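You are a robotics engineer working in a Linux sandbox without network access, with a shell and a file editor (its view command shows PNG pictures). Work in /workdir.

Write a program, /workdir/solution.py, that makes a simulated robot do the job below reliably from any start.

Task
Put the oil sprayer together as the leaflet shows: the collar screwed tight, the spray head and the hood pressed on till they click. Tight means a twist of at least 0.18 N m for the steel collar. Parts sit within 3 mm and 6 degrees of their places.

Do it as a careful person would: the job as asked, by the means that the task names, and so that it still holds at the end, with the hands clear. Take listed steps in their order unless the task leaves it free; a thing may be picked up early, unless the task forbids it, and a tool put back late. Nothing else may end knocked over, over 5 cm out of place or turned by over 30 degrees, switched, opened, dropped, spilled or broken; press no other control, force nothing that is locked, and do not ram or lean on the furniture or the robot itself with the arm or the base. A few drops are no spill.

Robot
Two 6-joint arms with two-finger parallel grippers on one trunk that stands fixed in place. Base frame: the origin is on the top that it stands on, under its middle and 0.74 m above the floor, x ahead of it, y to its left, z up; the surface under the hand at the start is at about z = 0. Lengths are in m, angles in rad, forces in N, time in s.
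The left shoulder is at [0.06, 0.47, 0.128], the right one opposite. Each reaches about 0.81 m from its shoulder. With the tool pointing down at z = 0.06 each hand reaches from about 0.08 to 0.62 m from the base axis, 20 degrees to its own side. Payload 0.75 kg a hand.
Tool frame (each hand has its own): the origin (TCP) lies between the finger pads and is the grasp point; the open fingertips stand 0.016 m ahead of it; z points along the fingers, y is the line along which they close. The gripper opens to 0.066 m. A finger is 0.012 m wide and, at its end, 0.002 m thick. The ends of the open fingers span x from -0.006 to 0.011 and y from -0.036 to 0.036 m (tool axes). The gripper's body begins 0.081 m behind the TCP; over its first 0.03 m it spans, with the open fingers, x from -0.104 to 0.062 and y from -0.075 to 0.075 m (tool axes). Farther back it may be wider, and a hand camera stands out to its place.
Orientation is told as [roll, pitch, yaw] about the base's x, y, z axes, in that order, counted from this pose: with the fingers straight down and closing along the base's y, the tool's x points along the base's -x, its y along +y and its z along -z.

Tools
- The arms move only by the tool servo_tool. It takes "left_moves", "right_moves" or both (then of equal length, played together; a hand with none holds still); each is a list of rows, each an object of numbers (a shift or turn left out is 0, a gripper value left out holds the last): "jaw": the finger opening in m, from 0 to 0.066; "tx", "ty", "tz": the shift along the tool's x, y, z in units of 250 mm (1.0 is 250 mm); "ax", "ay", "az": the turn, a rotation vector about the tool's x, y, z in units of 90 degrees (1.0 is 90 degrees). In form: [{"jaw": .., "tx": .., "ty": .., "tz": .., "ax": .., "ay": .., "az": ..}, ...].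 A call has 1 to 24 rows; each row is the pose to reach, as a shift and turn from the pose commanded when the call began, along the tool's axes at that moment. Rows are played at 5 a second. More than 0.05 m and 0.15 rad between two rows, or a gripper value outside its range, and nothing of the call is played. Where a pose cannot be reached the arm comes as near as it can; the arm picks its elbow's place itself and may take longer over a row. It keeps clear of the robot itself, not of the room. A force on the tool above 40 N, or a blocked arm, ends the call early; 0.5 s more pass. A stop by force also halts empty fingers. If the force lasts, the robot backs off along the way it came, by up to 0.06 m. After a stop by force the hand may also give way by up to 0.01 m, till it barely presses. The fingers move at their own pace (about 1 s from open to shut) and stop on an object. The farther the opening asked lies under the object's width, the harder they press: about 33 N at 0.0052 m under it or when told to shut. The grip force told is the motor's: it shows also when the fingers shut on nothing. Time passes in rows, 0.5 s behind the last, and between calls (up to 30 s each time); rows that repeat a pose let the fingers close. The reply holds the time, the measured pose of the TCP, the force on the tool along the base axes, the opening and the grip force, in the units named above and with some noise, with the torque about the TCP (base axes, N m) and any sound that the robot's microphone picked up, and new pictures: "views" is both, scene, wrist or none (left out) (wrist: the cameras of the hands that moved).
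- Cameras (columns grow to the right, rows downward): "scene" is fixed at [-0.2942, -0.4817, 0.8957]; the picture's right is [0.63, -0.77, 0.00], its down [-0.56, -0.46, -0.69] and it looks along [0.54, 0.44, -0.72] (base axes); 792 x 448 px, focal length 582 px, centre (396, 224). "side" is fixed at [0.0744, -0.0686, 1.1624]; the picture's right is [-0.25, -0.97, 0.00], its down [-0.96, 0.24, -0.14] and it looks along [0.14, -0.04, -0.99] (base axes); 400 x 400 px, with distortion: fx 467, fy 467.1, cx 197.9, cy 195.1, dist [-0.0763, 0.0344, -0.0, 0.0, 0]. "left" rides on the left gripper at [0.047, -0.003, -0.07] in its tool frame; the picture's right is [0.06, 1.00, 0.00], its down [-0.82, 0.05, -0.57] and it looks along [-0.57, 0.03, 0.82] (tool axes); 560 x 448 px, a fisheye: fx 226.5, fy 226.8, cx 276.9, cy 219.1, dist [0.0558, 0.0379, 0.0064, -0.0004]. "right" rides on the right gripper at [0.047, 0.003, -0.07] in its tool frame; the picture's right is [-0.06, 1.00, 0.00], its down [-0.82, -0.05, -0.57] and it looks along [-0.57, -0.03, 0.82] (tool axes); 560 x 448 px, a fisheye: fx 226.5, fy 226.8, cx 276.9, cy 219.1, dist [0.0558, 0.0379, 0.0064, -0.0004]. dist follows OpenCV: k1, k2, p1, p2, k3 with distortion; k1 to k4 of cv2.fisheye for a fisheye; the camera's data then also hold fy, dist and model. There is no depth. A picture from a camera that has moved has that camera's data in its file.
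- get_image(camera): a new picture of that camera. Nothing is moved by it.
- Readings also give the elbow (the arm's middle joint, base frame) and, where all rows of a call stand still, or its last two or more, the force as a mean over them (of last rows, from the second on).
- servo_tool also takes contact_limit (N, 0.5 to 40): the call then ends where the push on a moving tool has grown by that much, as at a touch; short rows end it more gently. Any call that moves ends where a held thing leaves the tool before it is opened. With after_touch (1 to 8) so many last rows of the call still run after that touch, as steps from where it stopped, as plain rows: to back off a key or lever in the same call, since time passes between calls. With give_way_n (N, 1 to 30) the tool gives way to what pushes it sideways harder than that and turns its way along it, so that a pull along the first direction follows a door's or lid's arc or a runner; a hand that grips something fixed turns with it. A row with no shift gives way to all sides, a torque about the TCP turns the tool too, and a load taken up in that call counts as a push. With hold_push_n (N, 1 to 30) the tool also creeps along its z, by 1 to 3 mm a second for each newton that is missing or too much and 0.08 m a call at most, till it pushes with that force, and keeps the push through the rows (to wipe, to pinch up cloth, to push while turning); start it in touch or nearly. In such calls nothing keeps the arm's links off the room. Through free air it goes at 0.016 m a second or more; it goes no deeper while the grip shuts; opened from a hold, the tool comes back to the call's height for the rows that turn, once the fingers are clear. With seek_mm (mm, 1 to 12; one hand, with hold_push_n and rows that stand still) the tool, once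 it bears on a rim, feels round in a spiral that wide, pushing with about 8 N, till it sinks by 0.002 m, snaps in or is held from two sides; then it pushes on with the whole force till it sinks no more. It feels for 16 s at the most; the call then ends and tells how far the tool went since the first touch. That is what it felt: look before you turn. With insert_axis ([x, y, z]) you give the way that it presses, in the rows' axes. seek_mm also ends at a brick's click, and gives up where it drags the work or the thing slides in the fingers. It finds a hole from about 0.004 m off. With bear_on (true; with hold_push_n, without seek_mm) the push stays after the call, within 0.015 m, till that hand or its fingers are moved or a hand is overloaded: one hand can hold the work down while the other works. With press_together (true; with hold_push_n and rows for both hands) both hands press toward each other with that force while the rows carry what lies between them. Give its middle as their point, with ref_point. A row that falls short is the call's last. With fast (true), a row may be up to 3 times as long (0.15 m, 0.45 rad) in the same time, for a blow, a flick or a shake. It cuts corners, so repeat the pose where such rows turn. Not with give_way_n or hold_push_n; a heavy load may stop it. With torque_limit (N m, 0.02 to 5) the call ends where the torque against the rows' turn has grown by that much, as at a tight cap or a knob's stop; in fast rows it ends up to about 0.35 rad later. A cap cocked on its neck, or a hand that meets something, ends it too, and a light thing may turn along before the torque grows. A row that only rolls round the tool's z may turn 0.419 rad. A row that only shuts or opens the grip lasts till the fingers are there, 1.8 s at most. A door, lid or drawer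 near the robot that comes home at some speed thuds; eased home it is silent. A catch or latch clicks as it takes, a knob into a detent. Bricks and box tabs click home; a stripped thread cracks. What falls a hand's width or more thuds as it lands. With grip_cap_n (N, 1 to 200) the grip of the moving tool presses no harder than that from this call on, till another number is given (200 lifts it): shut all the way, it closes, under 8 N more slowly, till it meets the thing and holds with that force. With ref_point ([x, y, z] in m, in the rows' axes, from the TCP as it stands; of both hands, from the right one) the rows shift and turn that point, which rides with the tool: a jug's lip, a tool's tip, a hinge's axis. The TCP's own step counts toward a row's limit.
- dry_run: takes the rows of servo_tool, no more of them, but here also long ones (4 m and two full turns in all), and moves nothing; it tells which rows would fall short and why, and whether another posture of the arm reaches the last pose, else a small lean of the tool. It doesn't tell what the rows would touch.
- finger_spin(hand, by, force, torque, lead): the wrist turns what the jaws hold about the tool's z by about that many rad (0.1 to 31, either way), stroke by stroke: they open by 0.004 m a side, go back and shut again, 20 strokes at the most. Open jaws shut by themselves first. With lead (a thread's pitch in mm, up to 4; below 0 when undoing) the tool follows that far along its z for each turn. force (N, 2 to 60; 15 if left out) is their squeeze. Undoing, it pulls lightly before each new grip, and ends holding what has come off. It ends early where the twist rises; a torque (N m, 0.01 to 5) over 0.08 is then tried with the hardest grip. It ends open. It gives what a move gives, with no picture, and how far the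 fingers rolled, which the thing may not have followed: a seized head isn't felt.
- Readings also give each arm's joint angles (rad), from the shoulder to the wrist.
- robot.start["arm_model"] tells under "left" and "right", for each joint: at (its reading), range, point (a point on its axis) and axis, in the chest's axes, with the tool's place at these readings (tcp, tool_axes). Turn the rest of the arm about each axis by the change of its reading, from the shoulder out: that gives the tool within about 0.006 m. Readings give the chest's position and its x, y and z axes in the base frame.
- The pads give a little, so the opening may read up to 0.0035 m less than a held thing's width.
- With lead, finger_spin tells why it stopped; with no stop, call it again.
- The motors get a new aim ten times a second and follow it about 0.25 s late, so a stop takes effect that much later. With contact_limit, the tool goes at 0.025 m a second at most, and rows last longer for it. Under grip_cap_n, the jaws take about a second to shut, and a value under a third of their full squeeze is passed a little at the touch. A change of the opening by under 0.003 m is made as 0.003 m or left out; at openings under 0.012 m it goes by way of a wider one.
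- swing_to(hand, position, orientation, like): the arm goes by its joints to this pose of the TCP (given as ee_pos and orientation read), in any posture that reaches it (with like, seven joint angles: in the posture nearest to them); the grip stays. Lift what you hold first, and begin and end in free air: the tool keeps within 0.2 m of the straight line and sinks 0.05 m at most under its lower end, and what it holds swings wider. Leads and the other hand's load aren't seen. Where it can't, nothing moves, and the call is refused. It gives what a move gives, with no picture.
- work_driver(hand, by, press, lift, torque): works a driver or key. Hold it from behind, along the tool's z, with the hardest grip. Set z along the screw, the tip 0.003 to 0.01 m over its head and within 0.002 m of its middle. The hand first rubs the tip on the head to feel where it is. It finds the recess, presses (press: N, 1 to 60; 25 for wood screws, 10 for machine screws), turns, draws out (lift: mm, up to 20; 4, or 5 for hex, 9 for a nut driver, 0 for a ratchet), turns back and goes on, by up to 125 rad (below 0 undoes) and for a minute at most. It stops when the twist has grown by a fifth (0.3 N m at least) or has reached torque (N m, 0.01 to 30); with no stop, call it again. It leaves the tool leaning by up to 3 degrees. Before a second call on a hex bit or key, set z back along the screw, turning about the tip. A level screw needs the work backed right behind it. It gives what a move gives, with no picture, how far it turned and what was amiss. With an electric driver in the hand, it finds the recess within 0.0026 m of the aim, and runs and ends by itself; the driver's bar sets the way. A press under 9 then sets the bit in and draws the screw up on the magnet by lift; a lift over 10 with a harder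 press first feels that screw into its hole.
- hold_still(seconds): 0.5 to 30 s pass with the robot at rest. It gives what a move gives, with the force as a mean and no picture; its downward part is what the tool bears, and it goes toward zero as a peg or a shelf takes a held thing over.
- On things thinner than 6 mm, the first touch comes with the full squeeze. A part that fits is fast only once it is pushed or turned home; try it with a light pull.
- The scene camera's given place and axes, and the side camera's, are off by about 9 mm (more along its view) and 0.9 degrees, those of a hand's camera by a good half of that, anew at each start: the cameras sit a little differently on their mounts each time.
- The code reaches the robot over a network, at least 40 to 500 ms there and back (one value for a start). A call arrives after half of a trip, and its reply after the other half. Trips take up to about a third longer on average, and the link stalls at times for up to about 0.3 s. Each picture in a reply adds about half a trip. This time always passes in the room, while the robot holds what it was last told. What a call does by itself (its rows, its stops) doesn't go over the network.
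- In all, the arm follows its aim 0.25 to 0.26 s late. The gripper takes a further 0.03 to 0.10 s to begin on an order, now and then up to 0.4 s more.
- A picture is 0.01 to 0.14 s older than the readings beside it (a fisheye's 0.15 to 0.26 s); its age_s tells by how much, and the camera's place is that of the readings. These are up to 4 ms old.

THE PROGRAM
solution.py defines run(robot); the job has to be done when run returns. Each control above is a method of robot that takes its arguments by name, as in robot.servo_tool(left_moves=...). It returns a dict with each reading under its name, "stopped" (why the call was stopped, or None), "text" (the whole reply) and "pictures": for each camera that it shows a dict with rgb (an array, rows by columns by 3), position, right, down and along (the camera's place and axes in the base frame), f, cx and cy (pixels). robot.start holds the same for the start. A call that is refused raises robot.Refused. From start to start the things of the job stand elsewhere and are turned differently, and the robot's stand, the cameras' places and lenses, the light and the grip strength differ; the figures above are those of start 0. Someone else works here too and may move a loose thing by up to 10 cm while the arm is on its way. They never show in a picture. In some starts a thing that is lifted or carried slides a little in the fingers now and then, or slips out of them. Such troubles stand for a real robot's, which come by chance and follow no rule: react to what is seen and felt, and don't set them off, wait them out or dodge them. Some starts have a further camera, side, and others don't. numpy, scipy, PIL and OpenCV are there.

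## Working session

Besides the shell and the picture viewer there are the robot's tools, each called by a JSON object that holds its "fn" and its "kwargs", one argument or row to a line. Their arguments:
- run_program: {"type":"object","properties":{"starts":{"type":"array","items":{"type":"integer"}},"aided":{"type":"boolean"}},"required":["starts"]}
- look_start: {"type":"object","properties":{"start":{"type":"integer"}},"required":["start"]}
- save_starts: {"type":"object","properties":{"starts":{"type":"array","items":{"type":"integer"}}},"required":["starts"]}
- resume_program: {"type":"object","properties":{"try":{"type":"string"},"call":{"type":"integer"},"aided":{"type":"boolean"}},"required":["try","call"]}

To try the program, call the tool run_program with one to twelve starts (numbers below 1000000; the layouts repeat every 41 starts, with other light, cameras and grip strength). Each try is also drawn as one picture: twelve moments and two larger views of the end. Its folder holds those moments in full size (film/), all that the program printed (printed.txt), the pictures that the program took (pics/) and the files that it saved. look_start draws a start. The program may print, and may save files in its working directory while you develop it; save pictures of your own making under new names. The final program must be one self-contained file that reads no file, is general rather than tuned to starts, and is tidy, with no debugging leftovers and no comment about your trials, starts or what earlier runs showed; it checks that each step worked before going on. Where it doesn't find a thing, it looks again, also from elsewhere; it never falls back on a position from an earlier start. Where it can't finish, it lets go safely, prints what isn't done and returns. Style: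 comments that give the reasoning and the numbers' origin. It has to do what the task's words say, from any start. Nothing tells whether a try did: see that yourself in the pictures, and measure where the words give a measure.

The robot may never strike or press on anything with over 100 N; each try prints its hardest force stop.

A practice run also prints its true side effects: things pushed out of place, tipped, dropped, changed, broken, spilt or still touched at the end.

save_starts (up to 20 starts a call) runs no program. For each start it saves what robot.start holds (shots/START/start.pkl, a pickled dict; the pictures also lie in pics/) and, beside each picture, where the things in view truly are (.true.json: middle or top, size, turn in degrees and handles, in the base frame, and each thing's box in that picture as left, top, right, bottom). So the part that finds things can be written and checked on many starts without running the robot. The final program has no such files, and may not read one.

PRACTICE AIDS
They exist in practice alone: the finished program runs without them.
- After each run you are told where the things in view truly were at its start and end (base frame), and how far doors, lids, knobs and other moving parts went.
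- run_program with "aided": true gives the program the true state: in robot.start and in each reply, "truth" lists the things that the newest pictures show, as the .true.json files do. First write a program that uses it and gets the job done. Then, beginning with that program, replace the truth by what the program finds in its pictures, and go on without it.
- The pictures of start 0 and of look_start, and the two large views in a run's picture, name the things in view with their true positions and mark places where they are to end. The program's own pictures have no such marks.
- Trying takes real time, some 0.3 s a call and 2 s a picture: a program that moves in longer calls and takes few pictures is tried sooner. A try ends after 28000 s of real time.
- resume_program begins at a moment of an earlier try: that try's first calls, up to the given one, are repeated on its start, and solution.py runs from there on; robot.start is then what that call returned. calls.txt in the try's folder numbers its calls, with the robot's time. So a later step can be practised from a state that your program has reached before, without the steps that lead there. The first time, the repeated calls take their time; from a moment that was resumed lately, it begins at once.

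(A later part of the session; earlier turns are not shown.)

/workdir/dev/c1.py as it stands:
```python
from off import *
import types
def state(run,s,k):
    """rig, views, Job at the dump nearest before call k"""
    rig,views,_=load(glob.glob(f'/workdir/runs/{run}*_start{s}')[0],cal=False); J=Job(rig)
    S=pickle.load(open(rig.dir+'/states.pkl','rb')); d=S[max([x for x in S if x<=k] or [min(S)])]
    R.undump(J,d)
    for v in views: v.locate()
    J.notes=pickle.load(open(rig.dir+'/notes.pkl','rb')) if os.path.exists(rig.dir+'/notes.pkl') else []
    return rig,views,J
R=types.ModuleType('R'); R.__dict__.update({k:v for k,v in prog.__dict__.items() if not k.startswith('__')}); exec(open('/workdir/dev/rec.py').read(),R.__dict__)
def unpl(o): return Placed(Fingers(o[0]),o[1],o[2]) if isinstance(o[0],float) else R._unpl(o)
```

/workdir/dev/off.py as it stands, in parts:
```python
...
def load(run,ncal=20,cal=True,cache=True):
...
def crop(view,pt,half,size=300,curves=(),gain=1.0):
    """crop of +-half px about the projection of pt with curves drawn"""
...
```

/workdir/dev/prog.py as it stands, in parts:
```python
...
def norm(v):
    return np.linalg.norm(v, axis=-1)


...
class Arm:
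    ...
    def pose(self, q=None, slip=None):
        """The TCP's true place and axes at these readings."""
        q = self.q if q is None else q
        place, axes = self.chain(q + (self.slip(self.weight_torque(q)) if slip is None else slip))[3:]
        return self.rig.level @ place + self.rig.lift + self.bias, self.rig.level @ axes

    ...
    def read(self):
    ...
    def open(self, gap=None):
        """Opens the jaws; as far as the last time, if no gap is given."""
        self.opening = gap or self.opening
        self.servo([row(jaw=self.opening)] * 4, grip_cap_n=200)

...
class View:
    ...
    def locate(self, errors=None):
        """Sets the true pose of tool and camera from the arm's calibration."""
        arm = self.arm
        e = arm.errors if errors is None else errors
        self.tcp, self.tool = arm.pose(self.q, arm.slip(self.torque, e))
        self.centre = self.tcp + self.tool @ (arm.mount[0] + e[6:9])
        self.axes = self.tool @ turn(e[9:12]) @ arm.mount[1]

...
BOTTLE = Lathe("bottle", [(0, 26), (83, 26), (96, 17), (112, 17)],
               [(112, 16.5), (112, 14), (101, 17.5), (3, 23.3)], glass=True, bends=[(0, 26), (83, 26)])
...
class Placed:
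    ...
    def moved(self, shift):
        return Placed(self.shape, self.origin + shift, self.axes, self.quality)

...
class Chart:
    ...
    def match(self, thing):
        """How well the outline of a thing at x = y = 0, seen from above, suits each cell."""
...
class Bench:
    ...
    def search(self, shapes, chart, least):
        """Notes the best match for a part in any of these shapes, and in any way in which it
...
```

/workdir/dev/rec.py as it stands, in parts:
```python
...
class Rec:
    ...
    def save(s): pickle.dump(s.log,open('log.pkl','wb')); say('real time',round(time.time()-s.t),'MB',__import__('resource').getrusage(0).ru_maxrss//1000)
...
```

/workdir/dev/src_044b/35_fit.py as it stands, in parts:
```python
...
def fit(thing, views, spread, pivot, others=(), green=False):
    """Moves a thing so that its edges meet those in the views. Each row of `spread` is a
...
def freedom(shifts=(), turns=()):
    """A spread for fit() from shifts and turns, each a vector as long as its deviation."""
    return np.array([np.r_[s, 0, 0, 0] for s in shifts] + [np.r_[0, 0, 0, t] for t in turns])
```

```bash
cd /workdir/dev; cat > p4.py <<'EOF'
from c1 import *
import re
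for run,s,k in [('030',130,168),('033',148,228),('041',181,160),('041',183,180),('042',188,173),('042',188,253),('045',206,233)]:
    try:
        rig,views,J=state(run,s,k)
    except Exception as e: print(run,s,'no data',e); continue
    txt=open(rig.dir+'/out.txt').read().splitlines()
    i=[n for n,l in enumerate(txt) if l.startswith('[%d] TROUBLE'%k)][0]
    j=max(n for n in range(i) if ' mount ' in txt[n])
    print('=====',run,s,k)
    for l in txt[j:i+1]: print('   ',l[:110])
    nxt=[l for l in txt[i:] if 'search bottle' in l][0]
    new=np.array([float(x) for x in re.search(r'array\(\[(.*?)\]',nxt).group(1).split(',')])
    old=J.things[BOTTLE].origin
    log=pickle.load(open(rig.dir+'/log.pkl','rb'))
    kk=int(re.match(r'\[(\d+)',[l for l in txt[j:i] if 'lower' in l or 'gripped' in l][-1]).group(1))
    rig.reply=log[kk][2]
    arm=rig.arms['right' in txt[j]]; arm.read(); p,A=arm.pose()
    print('shift',np.round((new-old)[:2]*1000,1),'tool y',np.round(A[:,1],2),'z',np.round(A[:,2],3),'x',np.round(A[:,0],2))
EOF
python3 p4.py
```

```text
===== 030 130 168
    [133] mount collar cost 1.7 right 0.0135 [-0.342   0.     -0.9397]
    [139] down collar q 0.25 [-0.9  0.3  2.8] tilt 0.0
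    [141] down collar q 0.25 [-0.1 -0.3  0.3] tilt 0.0
    [145] gripped right p [456.4  -7.7  40.1] gap 42.6
    [147] lookouts 4.0 5.0 cost 5.2 5.7
    [150] sight bottle q 0.18 [0.7 0.2 2.2] tilt 0.0
    [153] sight bottle q 0.21 [ 0.8 -0.7  1.1] tilt 0.0
    [153] fingers [-0.3 -2.9  2.5]
    [153] watch2 collar q 0.17 [-0.8 -1.3  0.6] tilt 2.1
    [153] neck q 0.15 [-0.8  0.3  0. ]
    [154] lower 0.149 [ -0.1   0.4 148. ] [2.2 9.5 2.5]
    [154] poised [ -0.1   0.4 148. ]
    [155] sight bottle q 0.21 [-0.5  0.4 -1.9] tilt 0.0
    [155] fingers [-0.4  0.4 -0.3]
    [155] watch1 collar q 0.22 [0.3 0.7 0.1] tilt 0.3
    [155] off 1.0
    [159] poised [  0.5  -0.1 147.6]
    [160] lower 0.136 [ -0.    0.2 137.6] [1.5 3.6 1.5]
    [161] lower 0.122 [  0.3  -0.9 122.1] [ 1.4  1.8 -0.9]
    [163] poised [  0.4  -0.5 120.9]
    [164] lower 0.109 [  0.4   1.2 107.8] [ 0.3  1.8 -2.6]
    [165] lower 0.104 [  0.    0.3 105.9] [1.7 6.1 1.1]
    [168] sight bottle q 0.09 [-1.2  1.1  0.9] tilt 0.0
    [168] shows 0.08
    [168] TROUBLE the collar is not seen on the bottle
shift [3.  3.7] tool y [-0.87  0.5  -0.01] z [ 0.193  0.323 -0.926] x [-0.46 -0.8  -0.38]
===== 033 148 228
    [186] mount collar cost 1.9 left 0.0135 [ 0.1736  0.     -0.9848]
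    [190] down collar q 0.29 [ 0.5 -0.7 -1.3] tilt 0.0
    [192] down collar q 0.30 [ 0.2  0.2 -0.4] tilt 0.0
    [195] gripped left p [339.9   0.3  35. ] gap 42.8
    [197] lookouts 0.6 2.2 cost 5.4 6.7
    [200] sight bottle q 0.18 [1.1 0.8 0.2] tilt 0.0
    [204] sight bottle q 0.19 [-1.4  2.1  0.8] tilt 0.0
    [204] fingers [1.  0.5 0.3]
    [204] watch2 collar q 0.16 [0.4 0.5 1.7] tilt 3.9
    [204] neck q 0.14 [-0.1 -0.5  0. ]
    [205] lower 0.149 [ -0.6  -0.6 147. ] [ 2.7 -5.8  1.4]
    [206] poised [  0.1   0.7 147.3]
    [207] sight bottle q 0.19 [-1.3  2.   0.9] tilt 0.0
    [207] fingers [-0.1  0.2  0.3]
    [207] watch1 collar q 0.22 [ 0.3  0.2 -0.1] tilt 0.3
    [207] off 1.1
    [209] poised [  0.3  -0.1 147.8]
    [210] lower 0.136 [  0.4  -1.1 137.6] [ 3.  -5.7  2.2]
    [211] lower 0.122 [ -0.8   0.2 120.6] [-1.1  2.  -1.8]
    [211] poised [ -0.8   0.2 120.6]
    [212] lower 0.109 [  0.2  -1.2 111.9] [  7.6 -15.7   7.9]
    [213] lower 0.104 [ -0.7  -0.3 108.9] [-4.7  9.7 -1.7]
    [216] sight bottle q 0.07 [-1.2  1.8  0.4] tilt 0.0
    [217] sight bottle q 0.08 [-1.4  2.   3.4] tilt 0.0
    [217] screw cost 3.0 left [ 0.247  -0.0071  0.0842] [ 0.3619  0.9308 -0.0508]
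    [225] holds right p [246.8  -8.5  81.8] gap 49.6
    [228] down bottle q 0.08 [-1.3 -3.8  1.4] tilt 0.0
    [228] TROUBLE the bottle is not seen at its place
shift [1.3 3.5] tool y [-0.51  0.86 -0.02] z [-0.208 -0.14  -0.968] x [-0.84 -0.49  0.25]
===== 041 181 160
    [132] mount collar cost 1.7 left 0.0135 [ 0.  0. -1.]
    [136] down collar q 0.24 [0.5 0.6 1. ] tilt 0.0
    [138] down collar q 0.25 [-0.  -0.   0.1] tilt 0.0
    [140] gripped left p [339.2  19.8  38.5] gap 42.6
    [142] lookouts 1.4 2.8 cost 6.5 6.3
    [144] sight bottle q 0.18 [0.8 1.  0.9] tilt 0.1
    [148] sight bottle q 0.21 [-1.   0.4  1.9] tilt 0.4
    [148] fingers [ 0.8 -1.2 -2.6]
    [148] watch2 collar q 0.21 [-2.   0.5  0.5] tilt 2.1
    [148] neck q 0.10 [-0.  0.  0.]
    [149] lower 0.149 [  0.9  -0.2 148.6] [ 2.3 -6.3  1.1]
    [150] poised [ -0.2   0.3 146.8]
    [151] sight bottle q 0.20 [-0.6  0.4  2.1] tilt 0.3
    [151] fingers [-0. -0.  0.]
    [151] watch1 collar q 0.19 [-0. -0.  0.] tilt 0.0
    [151] off 0.5
    [151] poised [ -0.3   0.3 146.9]
    [152] lower 0.136 [  0.9  -1.3 137.3] [ 1.8 -8.1  4. ]
    [153] lower 0.122 [ -1.4   0.6 121.4] [-1.2  3.7 -4.2]
    [154] poised [  0.   -0.1 120. ]
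    [155] lower 0.109 [ -0.1   0.1 109.2] [-0.4  3.2 -3.2]
    [156] lower 0.104 [  1.4  -0.5 105. ] [ 2.2 -6.9  2. ]
    [159] sight bottle q 0.03 [-2.  -3.9  3.4] tilt 0.3
    [160] sight bottle q 0.05 [-1.4 -2.2  1. ] tilt 0.4
    [160] TROUBLE the collar is not seen on the bottle
shift [-2.1 -9.4] tool y [ 0.27  0.96 -0.  ] z [ 0.038 -0.014 -0.999] x [-0.96  0.27 -0.04]
===== 041 183 180
    [136] mount collar cost 1.2 right 0.0135 [ 0.  0. -1.]
    [142] down collar q 0.26 [-0.2  1.5 -0.7] tilt 0.0
    [144] down collar q 0.24 [-0.2 -0.3  0.6] tilt 0.0
    [146] gripped right p [ 384.9 -183.3   36.1] gap 42.6
    [148] lookouts 4.2 5.6 cost 6.2 7.1
    [151] sight bottle q 0.22 [1.  0.5 1.4] tilt 0.1
    [155] sight bottle q 0.20 [-0.3 -1.8  1.5] tilt 0.4
    [155] fingers [ 0.1 -0.3  0.6]
    [155] watch2 collar q 0.13 [-0.9 -1.5 -0.6] tilt 6.4
    [155] neck q 0.16 [-0.4 -0.2  0. ]
    [156] lower 0.149 [ -0.4   0.8 146.2] [ 7.4 15.1  4.2]
    [158] poised [ -0.3   0.5 148.2]
    [159] sight bottle q 0.20 [-0.5 -1.5  1.6] tilt 0.3
    [159] fingers [ 0.3  0.4 -0.5]
    [159] watch1 collar q 0.10 [0.3 0.3 0.8] tilt 1.6
    [159] off 1.2
    [164] settle failed [ -0.3944  -0.8954  -0.2619 -26.3576  12.7308  -2.544 ]
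    [164] poised [ -0.4  -0.6 148.5]
    [165] lower 0.136 [  0.1   0.2 138.6] [-0.9 -1.3 -3. ]
    [166] lower 0.123 [  0.1  -0.9 123. ] [-5.2 -9.5 -6.9]
    [168] poised [  0.2   0.1 120.5]
    [169] lower 0.109 [ -0.5  -0.8 107.6] [-1.4 -1.  -2.7]
    [170] lower 0.104 [  0.7   0.4 104.9] [3.5 5.8 1.8]
    [173] sight bottle q 0.06 [-0.8  0.5  2. ] tilt 0.4
    [174] sight bottle q 0.11 [-1.9 -2.3  0. ] tilt 0.2
    [174] screw cost 3.0 right [ 0.2691 -0.0361  0.0842] [ 0.4679 -0.8823 -0.0508]
    [180] sight bottle q 0.07 [-4.9 -0.6  5.2] tilt 0.1
    [180] TROUBLE the bottle is not seen at its place
shift [-8.8  5.5] tool y [-0.86  0.51  0.01] z [ 0.032  0.082 -0.996] x [-0.51 -0.86 -0.09]
===== 042 188 173
    [129] mount collar cost 1.3 right 0.0135 [ 0.  0. -1.]
    [134] down collar q 0.20 [-0.6  1.  -0.2] tilt 0.0
    [136] down collar q 0.20 [-0.3  0.4 -0.2] tilt 0.0
    [138] gripped right p [ 341.3 -195.8   36.2] gap 43.0
    [140] lookouts 3.8 5.2 cost 6.3 6.5
    [143] sight bottle q 0.16 [ 0.5 -4.1  0.2] tilt 0.3
    [147] sight bottle q 0.13 [ 0.6 -3.5  2.8] tilt 0.5
    [147] fingers [ 1.4  2.  -2.3]
    [147] watch2 collar q 0.18 [-0.6 -0.3  2. ] tilt 3.0
    [147] neck q 0.09 [1.2 0.2 0. ]
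    [148] lower 0.149 [  1.6   0.2 146.1] [3.7 9.2 3.3]
    [149] poised [  0.3  -0.1 147.4]
    [150] sight bottle q 0.13 [ 0.6 -3.5  2.8] tilt 0.5
    [150] fingers [-0.2  0.3 -0. ]
    [150] watch1 collar q 0.25 [ 0.  -0.  -0.4] tilt 0.0
    [150] off 0.2
    [155] settle failed [ 0.6715 -0.1364 -0.8119 -7.9612  5.3885 -0.3915]
    [155] poised [ -0.1  -0.4 148.8]
    [156] lower 0.136 [  0.5   0.4 136.7] [0.4 4.8 0.4]
    [157] lower 0.122 [  1.6  -1.1 121.6] [-1.4 -2.3 -2.4]
    [159] poised [ -0.3   0.  120. ]
    [160] lower 0.109 [  0.9   1.8 112.2] [ 5.2 16.9  8.2]
    [161] lower 0.104 [  1.6   1.5 107.7] [ 6.7 17.8 10.2]
    [164] sight bottle q 0.05 [ 3.7 -2.  -1.4] tilt 0.2
    [165] sight bottle q 0.10 [ 1.4 -2.4  3.3] tilt 0.0
    [165] screw cost 3.0 right [ 0.2093 -0.0045  0.0804] [ 0.4661 -0.879  -0.1006]
    [173] sight bottle q 0.07 [ 0.5 -0.5  0.3] tilt 0.1
    [173] TROUBLE the bottle is not seen at its place
shift [ 2.1 -0.7] tool y [-0.5   0.86  0.01] z [ 0.049  0.042 -0.998] x [-0.86 -0.5  -0.06]
===== 042 188 253
    [217] mount collar cost 1.7 left 0.0135 [ 0.  0. -1.]
    [221] down collar q 0.23 [-1.  -1.2 -0.4] tilt 0.0
    [223] down collar q 0.23 [ 0.2 -0.3 -0.1] tilt 0.0
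    [229] settle failed [ 0.4881 -0.6558 -0.6507 -8.0691 -2.5201  3.0905]
    [230] gripped left p [212.  -11.4 148.8] gap 42.6
    [232] lookouts 1.2 2.4 cost 6.1 6.4
    [235] sight bottle q 0.16 [-4.2 -0.5  3.2] tilt 0.1
    [239] sight bottle q 0.14 [-4.2  0.5  4.3] tilt 1.0
    [239] fingers [ 2.4  2.9 -2.9]
    [239] watch2 collar q 0.23 [-0.2  0.5  0.1] tilt 0.1
    [239] neck q 0.13 [-1.6 -0.2  0. ]
    [240] lower 0.149 [  0.9  -0.  148.6] [ 1.7 -4.4  1.7]
    [241] poised [ -0.2   0.5 148.2]
    [242] sight bottle q 0.14 [-4.1  0.9  4.3] tilt 1.0
    [242] fingers [-0.4  0.1  0.3]
    [242] watch1 collar q 0.27 [ 0.  -0.   0.4] tilt 0.5
    [242] off 0.8
    [243] poised [ -0.   -0.6 147.6]
    [244] lower 0.136 [ -0.4  -0.1 131.3] [  7.4 -20.6   5.2]
    [245] lower 0.122 [  0.7   0.2 123. ] [  4.6 -14.2   2.5]
    [247] poised [ -0.5   0.2 121. ]
    [248] lower 0.109 [  0.1  -0.4 112. ] [-4.  12.4 -7.2]
    [249] lower 0.104 [  0.8  -1.1 105.5] [-0.4 -1.1 -1.6]
    [252] sight bottle q 0.03 [ 1.3 -0.7 -2.6] tilt 0.1
    [253] sight bottle q 0.05 [ 2.4 -0.5  2.7] tilt 0.5
    [253] TROUBLE the collar is not seen on the bottle
shift [-12.   -5.5] tool y [ 0.96  0.27 -0.  ] z [-0.001 -0.003 -1.   ] x [-0.27  0.96 -0.  ]
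===== 045 206 233
    [183] mount collar cost 1.2 right 0.0135 [ 0.  0. -1.]
    [186] down collar q 0.23 [-0.8  0.4  0.3] tilt 0.0
    [188] down collar q 0.24 [-0.  -0.   0.2] tilt 0.0
    [193] gripped right p [423.7 -70.   39.8] gap 42.9
    [195] lookouts 3.6 4.8 cost 6.5 6.6
    [198] sight bottle q 0.13 [-1.7 -0.7  1.7] tilt 0.0
    [202] sight bottle q 0.15 [-0.8 -1.1  1.4] tilt 0.1
    [202] fingers [ 0.8  0.6 -3.1]
    [202] watch2 collar q 0.23 [-0.7 -1.5  0.3] tilt 3.3
    [202] neck q 0.20 [-0. -0. -0.]
    [203] lower 0.149 [  0.6   0.6 140.5] [10.7 22.1  6.4]
    [207] poised [  0.3   0.2 147.9]
    [208] sight bottle q 0.17 [-0.6 -2.  -0.4] tilt 0.2
    [208] fingers [-0.  -0.   1.7]
    [208] watch1 collar q 0.27 [0.1 0.  0.3] tilt 0.5
    [208] off 0.5
    [213] settle failed [  0.0647  -0.4382  -1.2319 -16.6512   3.9919  -0.684 ]
    [213] poised [  0.    0.7 149.3]
    [214] lower 0.136 [  0.2  -1.7 135. ] [-1.6 -2.5 -3.1]
    [215] lower 0.122 [  1.1  -0.7 122.7] [ 0.4 -1.6 -1.8]
    [217] poised [ -0.4  -0.7 120.4]
    [218] lower 0.109 [  0.3   1.4 107.1] [-2.1 -6.9 -5.1]
    [219] lower 0.104 [  0.    0.  105.8] [2. 3. 0.]
    [222] sight bottle q 0.04 [2.5 1.5 2.7] tilt 0.2
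    [223] sight bottle q 0.09 [2.7 1.5 2. ] tilt 0.5
    [223] screw cost 2.8 right [0.2478 0.0021 0.0842] [ 0.8844 -0.464  -0.0508]
    [231] sight bottle q 0.09 [-3.4  0.3  3.6] tilt 0.1
    [233] holds left p [247.7   1.1  83.3] gap 46.4
    [233] TROUBLE the bottle is not between the fingers
shift [-10.8   5.2] tool y [-0.87  0.5   0.01] z [ 0.02   0.052 -0.998] x [-0.5  -0.87 -0.05]
```

```bash
cd /workdir; cp solution.py dev/sol_045.py; cat > solution.py <<'EOF'
import numpy as np
def run(robot):
    def look():
        robot.get_image(camera="left"); robot.get_image(camera="right")
    r=robot.servo_tool(right_moves=[dict(jaw=0.066)]*4, grip_cap_n=200)
    print(r['right_finger_gap'],r['right_force'])
    look()
    for k in range(3):
        r=robot.servo_tool(right_moves=[dict(tz=-0.008/0.25)]*3)
        print(r['right_ee_pos'],r['right_force'],r.get('heard'))
        look()
EOF
```

```text
(no output)
```

{"fn": "resume_program", "kwargs": {
  "try": "045_start206",
  "call": 219
}}

```text
start 206: the program ran to its end; ended at 520 s after 12 calls; force stops 0; side effects: none; picture: runs/046_start206/film.png
truly, at the start (base frame, m): glass sprayer bottle middle [0.432, 0.243, 0.068], turned 58.0 degrees; steel filter tube middle [0.353, 0.064, 0.059], turned 164.0 degrees; white spray pump middle [0.446, -0.029, 0.023], turned 44.0 degrees; steel collar middle [0.436, -0.146, 0.027], turned -44.0 degrees; green spray head middle [0.229, -0.204, 0.022], turned -118.0 degrees; pale green hood middle [0.426, 0.092, 0.032], turned 34.0 degrees; drying block middle [0.346, 0.16, 0.032], turned -92.0 degrees; small maple board middle [0.342, -0.005, 0.006], turned -92.0 degrees; oil sprayer leaflet middle [0.618, 0.034, 0.133], turned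 -90.0 degrees
truly, at the end (base frame, m): glass sprayer bottle middle [0.238, 0.006, 0.068], turned -75.0 degrees; steel filter tube middle [0.238, 0.006, 0.079], turned 151.0 degrees; white spray pump middle [0.238, 0.006, 0.099], turned 159.0 degrees; steel collar middle [0.238, 0.006, 0.131], turned -28.0 degrees; green spray head middle [0.229, -0.204, 0.022], turned -118.0 degrees; pale green hood middle [0.426, 0.092, 0.032], turned 34.0 degrees; small maple board middle [0.342, -0.005, 0.006], turned -92.0 degrees; drying block middle [0.346, 0.16, 0.032], turned -92.0 degrees; oil sprayer leaflet middle [0.618, 0.034, 0.133], turned -90.0 degrees
0.0661 [3.7, 10.0, 3.5]
[0.2484, 0.0003, 0.1441] [-3.8, -9.3, -8.5] None
[0.2483, -0.0001, 0.1508] [-3.6, -9.4, -8.8] None
[0.2478, -0.0008, 0.1555] [-3.1, -7.2, -8.7] None
```

```bash
cd /workdir; ls runs/046_start206/pics; python3 - <<'EOF'
from PIL import Image
import glob
L=sorted(glob.glob('/workdir/runs/046_start206/pics/*left.png')); R=sorted(glob.glob('/workdir/runs/046_start206/pics/*right.png'))
L=['/workdir/runs/045_start206/pics/208_left.png']+L
print(L,R)
W=Image.new('RGB',(1600,800))
for i,f in enumerate(L[:5]): W.paste(Image.open(f).rotate(180).crop((200,120,360,320)).resize((320,400),Image.LANCZOS),(320*i,0))
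for i,f in enumerate(R[:4]): W.paste(Image.open(f).crop((130,100,430,400)).resize((400,400),Image.LANCZOS),(400*i,400))
W.save('v.png')
EOF
```

```text
260_left.json
260_left.png
261_right.json
261_right.png
263_left.json
263_left.png
264_right.json
264_right.png
266_left.json
266_left.png
267_right.json
267_right.png
270_left.json
270_left.png
271_right.json
271_right.png
['/workdir/runs/045_start206/pics/208_left.png', '/workdir/runs/046_start206/pics/260_left.png', '/workdir/runs/046_start206/pics/263_left.png', '/workdir/runs/046_start206/pics/266_left.png', '/workdir/runs/046_start206/pics/270_left.png'] ['/workdir/runs/046_start206/pics/261_right.png', '/workdir/runs/046_start206/pics/264_right.png', '/workdir/runs/046_start206/pics/267_right.png', '/workdir/runs/046_start206/pics/271_right.png']Traceback (most recent call last):
  File "<stdin>", line 7, in <module>
    fp = builtins.open(filename, "rb")
FileNotFoundError: [Errno 2] No such file or directory: '/workdir/runs/045_start206/pics/208_left.png'
```

View /workdir/v.png

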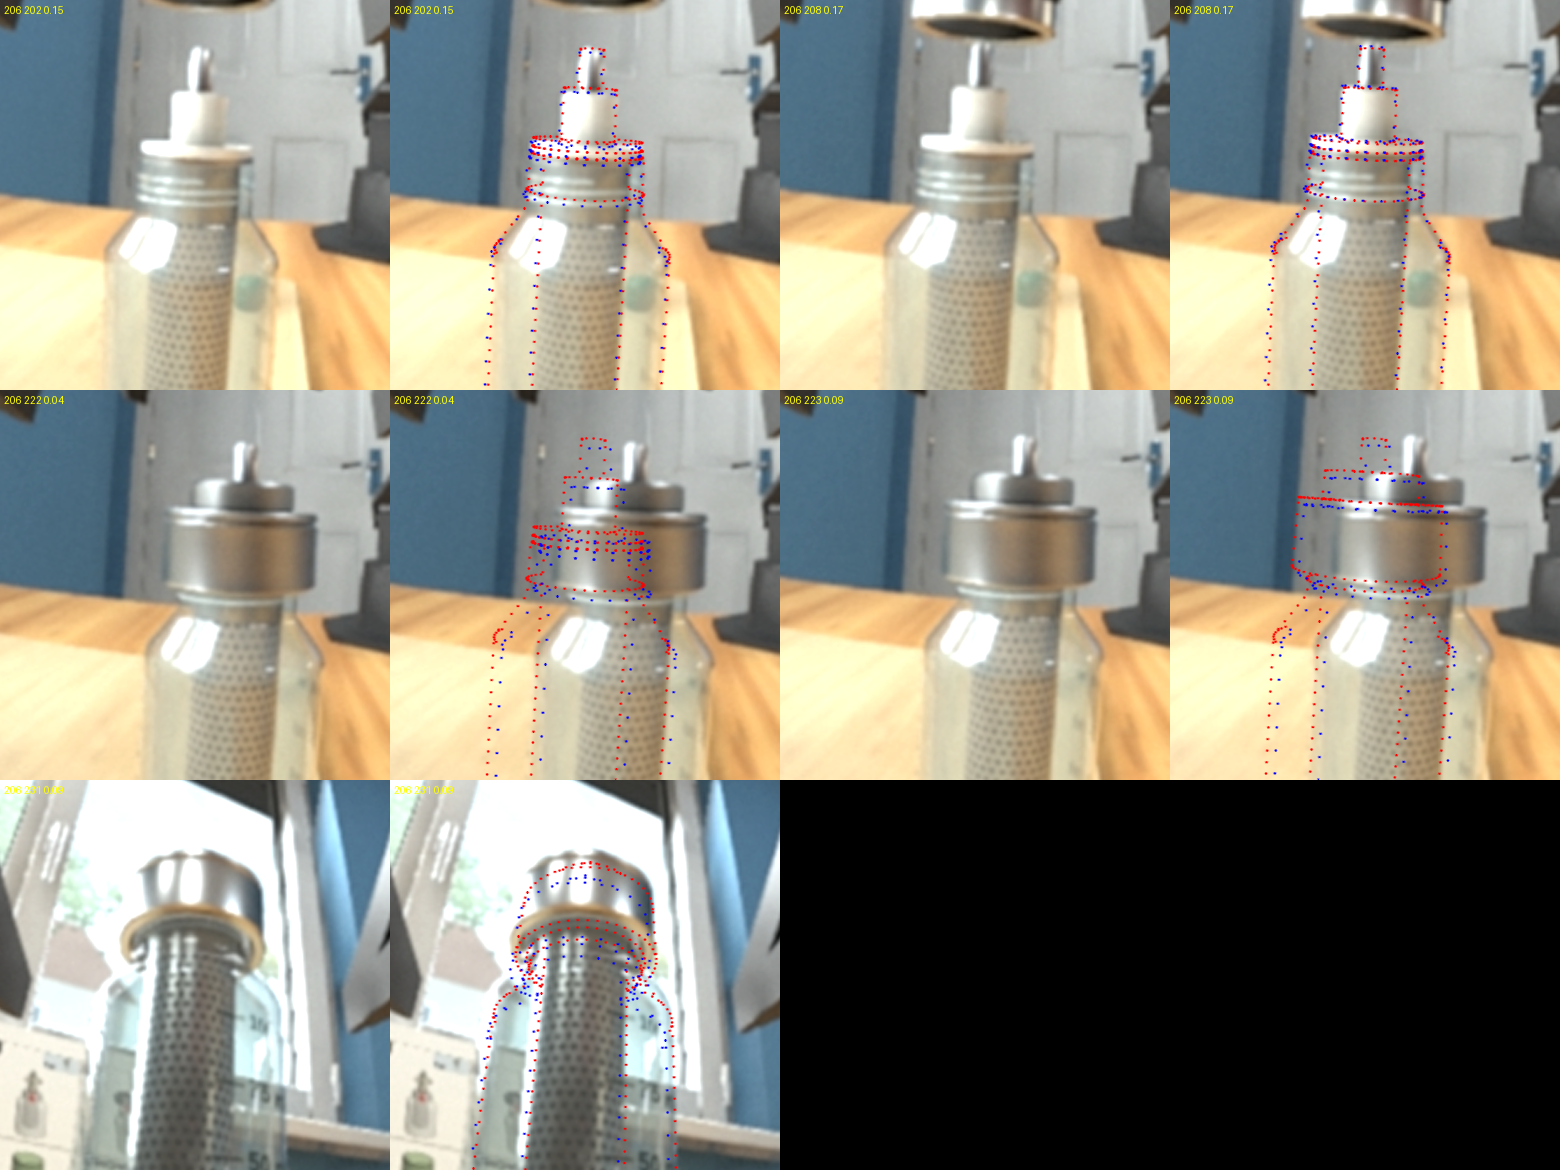

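```bash
cd /workdir; cat > dev/m1.py <<'EOF'
from PIL import Image
import glob,sys
d=glob.glob('/workdir/runs/%s*'%sys.argv[1])[0]
L=sorted(glob.glob(d+'/pics/*left.png')); R=sorted(glob.glob(d+'/pics/*right.png'))
W=Image.new('RGB',(1600,900))
for i,f in enumerate(L[:4]): W.paste(Image.open(f).rotate(180).crop((200,120,360,320)).resize((400,500),Image.LANCZOS),(400*i,0))
for i,f in enumerate(R[:4]): W.paste(Image.open(f).crop((130,100,430,400)).resize((400,400),Image.LANCZOS),(400*i,500))
W.save('/workdir/v.png')
EOF
python3 dev/m1.py 046
```

```text
(no output)
```

View /workdir/v.png

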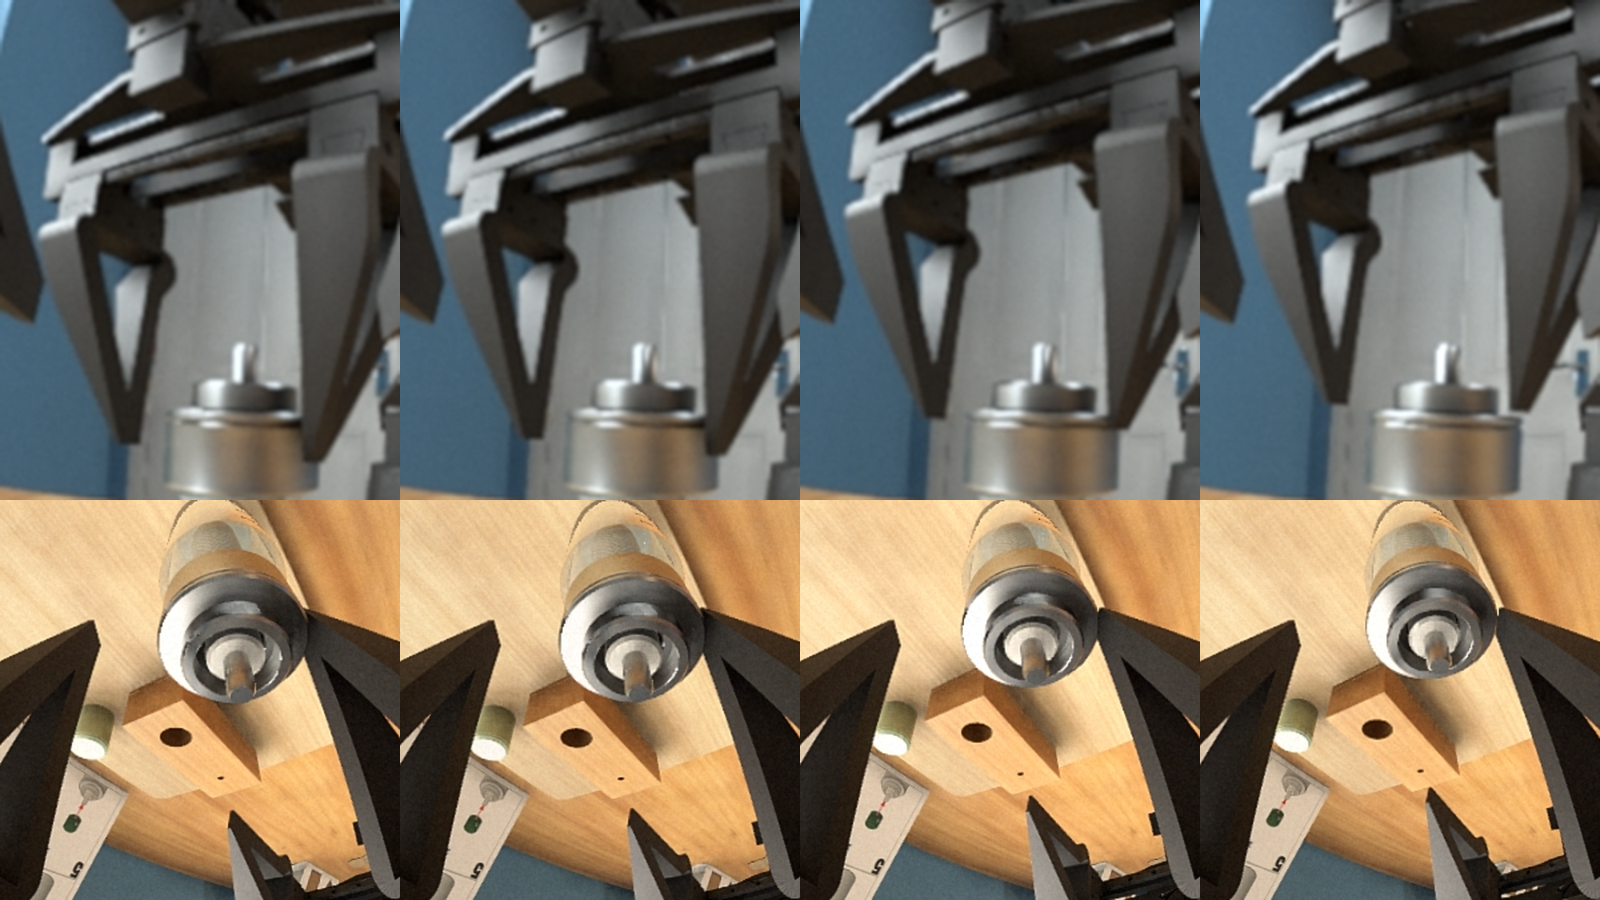

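```bash
cd /workdir; cat > solution.py <<'EOF'
import numpy as np
def run(robot):
    def look():
        robot.get_image(camera="left"); robot.get_image(camera="right")
    look()
    for g in (0.047,0.053,0.066):
        r=robot.servo_tool(right_moves=[dict(jaw=g)]*4, grip_cap_n=200)
        print(r['right_finger_gap'],r['right_force'],r.get('heard'))
        look()
EOF
```

```text
(no output)
```

{"fn": "resume_program", "kwargs": {
  "try": "045_start206",
  "call": 219
}}

```text
start 206: the program ran to its end; ended at 520 s after 11 calls; force stops 0; side effects: none; picture: runs/047_start206/film.png
truly, at the start (base frame, m): glass sprayer bottle middle [0.432, 0.243, 0.068], turned 58.0 degrees; steel filter tube middle [0.353, 0.064, 0.059], turned 164.0 degrees; white spray pump middle [0.446, -0.029, 0.023], turned 44.0 degrees; steel collar middle [0.436, -0.146, 0.027], turned -44.0 degrees; green spray head middle [0.229, -0.204, 0.022], turned -118.0 degrees; pale green hood middle [0.426, 0.092, 0.032], turned 34.0 degrees; drying block middle [0.346, 0.16, 0.032], turned -92.0 degrees; small maple board middle [0.342, -0.005, 0.006], turned -92.0 degrees; oil sprayer leaflet middle [0.618, 0.034, 0.133], turned -90.0 degrees
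truly, at the end (base frame, m): glass sprayer bottle middle [0.243, 0.003, 0.068], turned -75.0 degrees; steel filter tube middle [0.243, 0.002, 0.079], turned 151.0 degrees; white spray pump middle [0.243, 0.003, 0.099], turned 159.0 degrees; steel collar middle [0.243, 0.003, 0.131], turned -27.0 degrees; green spray head middle [0.229, -0.204, 0.022], turned -118.0 degrees; pale green hood middle [0.426, 0.092, 0.032], turned 34.0 degrees; small maple board middle [0.342, -0.005, 0.006], turned -92.0 degrees; drying block middle [0.346, 0.16, 0.032], turned -92.0 degrees; oil sprayer leaflet middle [0.618, 0.034, 0.133], turned -90.0 degrees
0.047 [4.2, 11.2, 2.8] None
0.0531 [-2.7, -5.5, -2.9] None
0.0661 [-2.5, -5.4, -2.6] None
```

```bash
cd /workdir; python3 dev/m1.py 047
```

```text
(no output)
```

View /workdir/v.png

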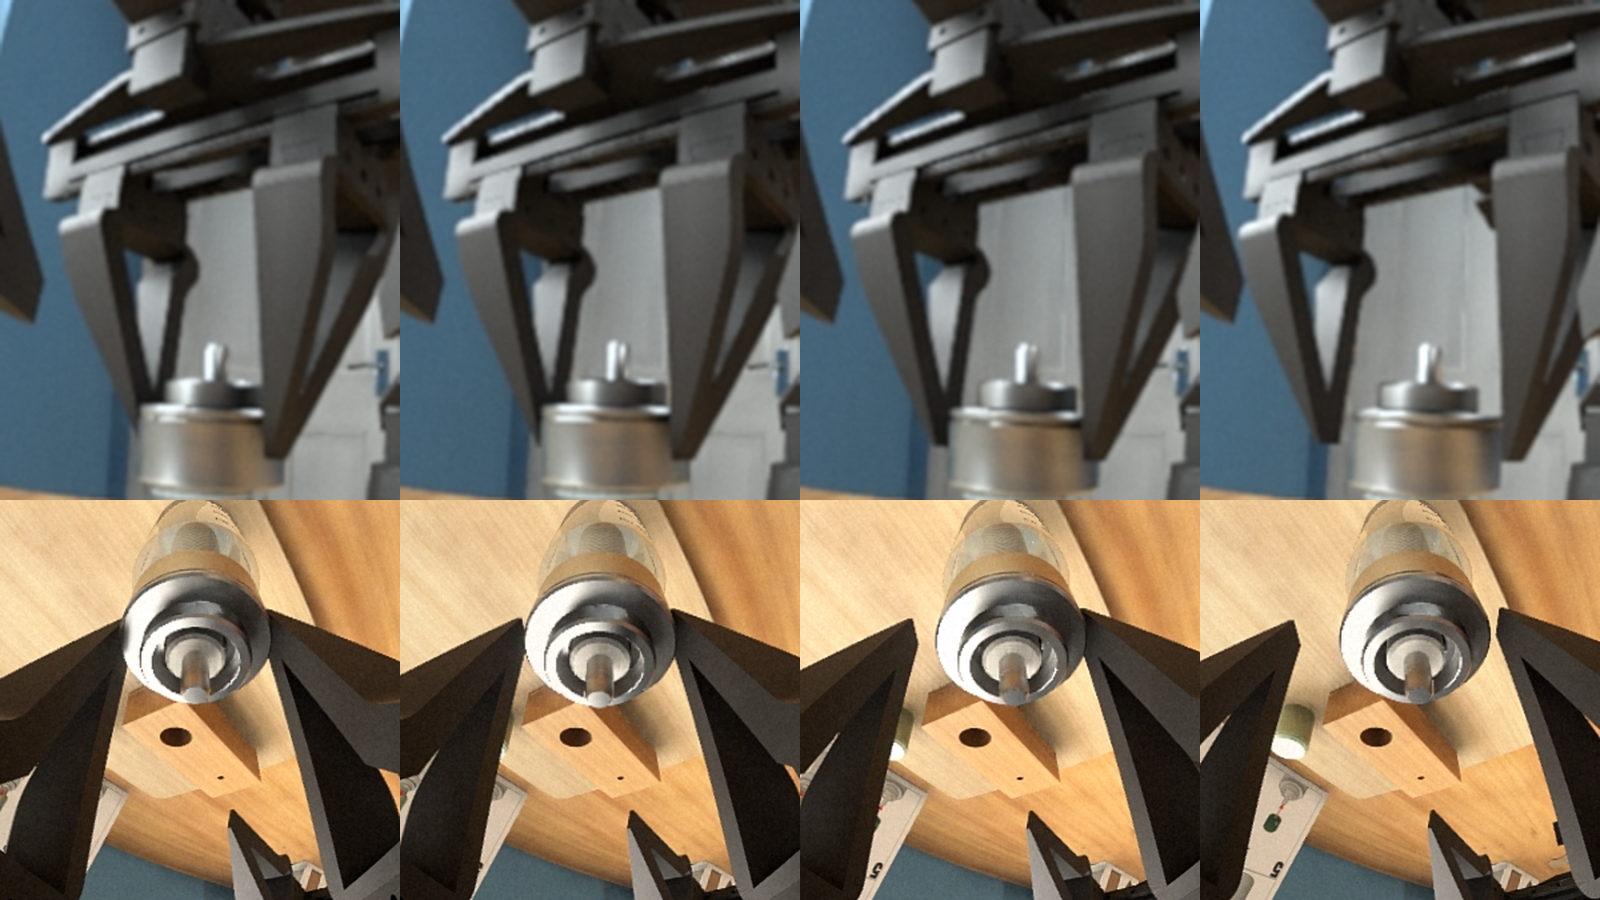

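```bash
cd /workdir; cp dev/sol_045.py solution.py; cat src/35_fit.py; cd dev; cat > p5.py <<'EOF'
from c1 import *
import time
def trace(bottle,view,y,others=()):
    fits=[fit(bottle.moved(s*y),[view],freedom(0.003*np.eye(3)[:2]),bottle.middle,others) for s in (0,0.009,-0.009)]
    return max(fits,key=lambda f:f.quality),[round(float(f.quality),2) for f in fits]
for d in sorted(glob.glob('/workdir/runs/04[345]_start*')):
    run,s=os.path.basename(d).split('_start')
    rig,views,J=state(run,s,999)
    ns=[n for n in J.notes if n[1]=='down' and n[2]=='bottle' and isinstance(n[3][0],dict) and 'collar' in n[3][0]]
    if not ns: continue
    k=ns[0][0]; th=unpl(ns[1][3]); v=[v for v in views if v.k==k][0]; v.locate()
    log=pickle.load(open(rig.dir+'/log.pkl','rb')); rig.reply=log[k][2]; v.arm.read(); y=v.arm.pose()[1][:,1]
    out=[]; t0=time.time()
    for sh in (0,0.006,0.012,-0.012):
        f,qs=trace(th.moved(sh*y),v,y); out.append('%4.1f %s'%(norm(f.origin-th.origin)*1000,qs))
    print(run,s,' | '.join(out),'%.1fs'%((time.time()-t0)/4),flush=True)
EOF
python3 p5.py
```

```text
# ---------------------------------------------------------------- fitting shapes to pictures

def sample(image, pixels):
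    pixels = pixels.astype(np.float32)
    return cv2.remap(image, pixels[..., 0], pixels[..., 1], cv2.INTER_LINEAR)


def evidence(thing, view, reach, others, green):
    """Looks across each edge of a thing, `reach` pixels to either side, in half pixels.
    Returns the edges' points, how a shift of each moves it across in the picture (pixels
    per m), and the evidence for an edge at each offset: about 1 at a clear one, 0 on average."""
    eye = thing.local(view.centre)
    distance = norm(view.centre - thing.middle)
    points, along, inside = thing.shape.outline(eye, max(3 * distance / view.focal[0], 0.001))
    points, along = thing.origin + points @ thing.axes.T, along @ thing.axes.T
    pixels = view.project(points)
    seen = sample(view.free, pixels[None])[0] > 0.99
    for other in others:
        seen &= ~other.shape.meets(other.local(view.centre), other.local(points))
    if seen.sum() < 4:
        return None
    points, along, inside, pixels = points[seen], along[seen], inside[seen], pixels[seen]
    jacobian = (view.project(points[:, None] + 1e-5 * np.eye(3)) - pixels[:, None]) / 1e-5
    tangent = unit(np.einsum("ni,nij->nj", along, jacobian))
    normal = tangent[:, ::-1] * [1, -1]
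    across = np.einsum("nij,nj->ni", jacobian, normal)
    inside = inside * np.sign(dot(across, cross(along, points - view.centre)))
    line = pixels[:, None] + np.arange(-2 * reach, 2 * reach + 1)[:, None] / 2 * normal[:, None]
    du, dv = (SLOPE_UNIT * sample(slope, line) for slope in view.slopes)
    step = du * normal[:, None, :1] + dv * normal[:, None, 1:]
    slant = du * tangent[:, None, :1] + dv * tangent[:, None, 1:]

    def peaks(value, rest):
        """Scaled by the greatest within 2 pixels, so that faint edges count like strong ones."""
        return value / (cv2.dilate(np.abs(value), np.ones((1, 9), np.uint8)) + rest)

    # The floors are the slopes that grain of wood and of the picture reach.
    found = peaks(dot(step, step), 4 * dot(slant, slant) + 0.02 ** 2)
    # All parts are bluer than wood, which tells their silhouettes from their shadows' edges.
    before_wood = unit(points - view.centre)[:, 2] < -0.4
    found += 0.5 * (inside * before_wood)[:, None] * peaks(step[..., 2] - step[..., 0], 0.015)
    # Green is the surer sign where there is some. The weights keep the evidence's scale.
    if green:
        found = found / 3 + inside[:, None] * peaks(step @ [-0.5, 1, -0.5], 0.02) / 2
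    free = sample(view.free, line)
    found = free * (found - (found * free).sum(1, keepdims=True) / free.sum(1, keepdims=True))
    return points, across, found


def fit(thing, views, spread, pivot, others=(), green=False):
    """Moves a thing so that its edges meet those in the views. Each row of `spread` is a
    way in which it may be off, at one standard deviation: a shift, then a turn about the
    pivot. `others` may hide it; `green`: it is greener than all round it. The result's
    quality is the mean evidence along its edges."""
    random = np.random.default_rng(0)
    start, x, width = thing, np.zeros(len(spread)), 1.5
    for _ in range(2):
        slopes, tables = [], []
        scale = max(view.focal[0] / norm(view.centre - pivot) for view in views)
        size = norm(spread[:, :3]) + norm(spread[:, 3:]) * norm(thing.origin - pivot)
        reach = int(np.clip(2 * width * scale * size.max(), 7, 40))
        for view in views:
            seen = evidence(thing, view, reach, others, green)
            if seen:
                points, across, found = seen
                slopes.append(np.c_[across, cross(points - pivot, across)] @ spread.T)
                tables.append(found)
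        if not tables:
            return Placed(thing.shape, thing.origin, thing.axes, 0.0)
        slopes, table = 2 * np.concatenate(slopes), np.concatenate(tables).astype(np.float32)
        rows = np.arange(len(table), dtype=np.float32)[:, None]

        def gain(tries, table):
            columns = (slopes @ (tries - x).T + 2 * reach).astype(np.float32)
            return cv2.remap(table, columns, rows + 0 * columns, cv2.INTER_LINEAR).mean(0)

        # The cross-entropy method: the best tries of each batch shape the next one, and
        # the evidence is blurred as much as the tries lie apart.
        best, root = x, width * np.eye(len(x))
        for count in (600, 300, 150, 100, 100, 100):
            tries = best + np.r_[np.zeros((1, len(x))), random.normal(size=(count, len(x)))] @ root.T
            apart = np.sqrt(((slopes @ root) ** 2).sum(1).mean()) * count ** (-1 / len(x))
            gains = gain(tries, cv2.GaussianBlur(table, (0, 1), np.hypot(1, apart)))
            order = np.argsort(0.004 * dot(tries, tries) - gains)
            best, elite = tries[order[:3]].mean(0), tries[order[:12]] - tries[order[0]]
            root = np.linalg.cholesky(0.8 * elite.T @ elite / 12 + 0.05 * root @ root.T)
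        quality = gain(best[None], cv2.GaussianBlur(table, (0, 1), 1))[0] * len(table) / (len(table) + 15)
        x, width = best, 0.3 * width
        thing = start.swung(x @ spread[:, 3:], pivot).moved(x @ spread[:, :3])
    return Placed(thing.shape, thing.origin, thing.axes, quality)


def freedom(shifts=(), turns=()):
    """A spread for fit() from shifts and turns, each a vector as long as its deviation."""
    return np.array([np.r_[s, 0, 0, 0] for s in shifts] + [np.r_[0, 0, 0, t] for t in turns])

043 190  0.0 [0.18, 0.18, 0.09] |  0.2 [0.18, 0.03, 0.18] |  0.1 [0.07, 0.02, 0.18] |  0.2 [0.07, 0.18, 0.02] 0.1s
043 193  0.3 [0.14, 0.13, 0.05] |  0.2 [0.14, 0.02, 0.14] |  0.2 [0.02, 0.03, 0.14] |  0.2 [0.06, 0.14, 0.02] 0.1s
043 194  0.8 [0.14, 0.13, 0.03] |  0.8 [0.14, 0.02, 0.13] |  0.7 [0.05, 0.02, 0.14] |  0.7 [0.01, 0.13, 0.02] 0.1s
043 195  0.0 [0.19, 0.04, 0.18] |  0.1 [0.18, 0.03, 0.18] |  0.1 [0.03, 0.02, 0.18] |  0.1 [0.08, 0.18, 0.01] 0.1s
043 196  0.0 [0.19, 0.08, 0.07] |  0.2 [0.18, 0.02, 0.18] |  0.1 [0.05, 0.02, 0.18] |  0.2 [0.03, 0.18, 0.02] 0.1s
043 197  0.2 [0.23, 0.24, 0.23] |  0.1 [0.23, 0.03, 0.23] |  0.1 [0.05, 0.03, 0.23] |  0.1 [0.04, 0.23, 0.03] 0.1s
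043 198  0.3 [0.19, 0.12, 0.17] |  0.2 [0.18, 0.04, 0.18] |  0.2 [0.05, 0.02, 0.18] |  0.2 [0.03, 0.18, 0.05] 0.1s
044 199  0.5 [0.17, 0.03, 0.13] |  0.6 [0.16, 0.02, 0.16] |  0.4 [0.02, 0.02, 0.17] |  0.6 [0.06, 0.16, 0.02] 0.1s
044 200  0.4 [0.18, 0.08, 0.18] |  0.4 [0.17, 0.03, 0.18] |  0.5 [0.03, 0.02, 0.18] |  0.4 [0.03, 0.18, 0.04] 0.1s
044 201  0.0 [0.2, 0.02, 0.05] |  0.2 [0.19, 0.03, 0.2] |  0.2 [0.01, 0.02, 0.2] |  0.2 [0.03, 0.2, 0.01] 0.1s
044 202  0.0 [0.16, 0.16, 0.16] |  0.2 [0.16, 0.03, 0.16] |  0.2 [0.02, 0.01, 0.16] |  0.1 [0.02, 0.16, 0.01] 0.1s
044 203  0.2 [0.17, 0.15, 0.05] |  0.1 [0.16, 0.01, 0.16] |  0.3 [0.01, 0.01, 0.16] |  0.1 [0.04, 0.16, 0.03] 0.1s
044 204  0.2 [0.19, 0.19, 0.17] |  0.1 [0.19, 0.04, 0.19] |  0.0 [0.03, 0.02, 0.19] |  0.2 [0.12, 0.19, 0.02] 0.1s
044 205  0.4 [0.19, 0.17, 0.18] |  0.3 [0.18, 0.03, 0.18] |  0.3 [0.01, -0.0, 0.19] |  0.3 [0.1, 0.18, 0.02] 0.1s
045 200  0.0 [0.19, 0.12, 0.04] |  0.1 [0.19, 0.01, 0.19] |  0.2 [0.05, 0.02, 0.19] |  0.1 [0.05, 0.19, 0.04] 0.1s
045 203  0.0 [0.16, 0.07, 0.16] |  0.2 [0.15, 0.03, 0.16] |  0.2 [0.05, 0.03, 0.15] |  0.2 [0.06, 0.16, 0.04] 0.1s
045 206  0.0 [0.19, 0.05, 0.12] |  0.2 [0.19, 0.05, 0.2] |  0.1 [0.05, 0.05, 0.2] |  0.2 [0.06, 0.2, 0.01] 0.1s
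045 207  0.4 [0.17, 0.04, 0.06] |  0.4 [0.17, 0.03, 0.17] |  0.3 [0.03, 0.02, 0.17] |  0.4 [0.03, 0.17, 0.02] 0.1s
045 208  0.0 [0.18, 0.18, 0.17] |  0.1 [0.18, 0.03, 0.18] |  0.3 [0.02, 0.03, 0.18] |  0.1 [0.09, 0.18, 0.02] 0.1s
045 209  0.3 [0.17, 0.03, 0.16] |  0.3 [0.17, 0.05, 0.17] |  0.3 [0.03, 0.01, 0.17] |  0.3 [0.01, 0.17, 0.03] 0.1s
045 210  0.4 [0.2, 0.04, 0.18] |  0.5 [0.19, 0.01, 0.19] |  0.4 [0.03, 0.02, 0.2] |  0.5 [0.04, 0.19, 0.03] 0.1s
```

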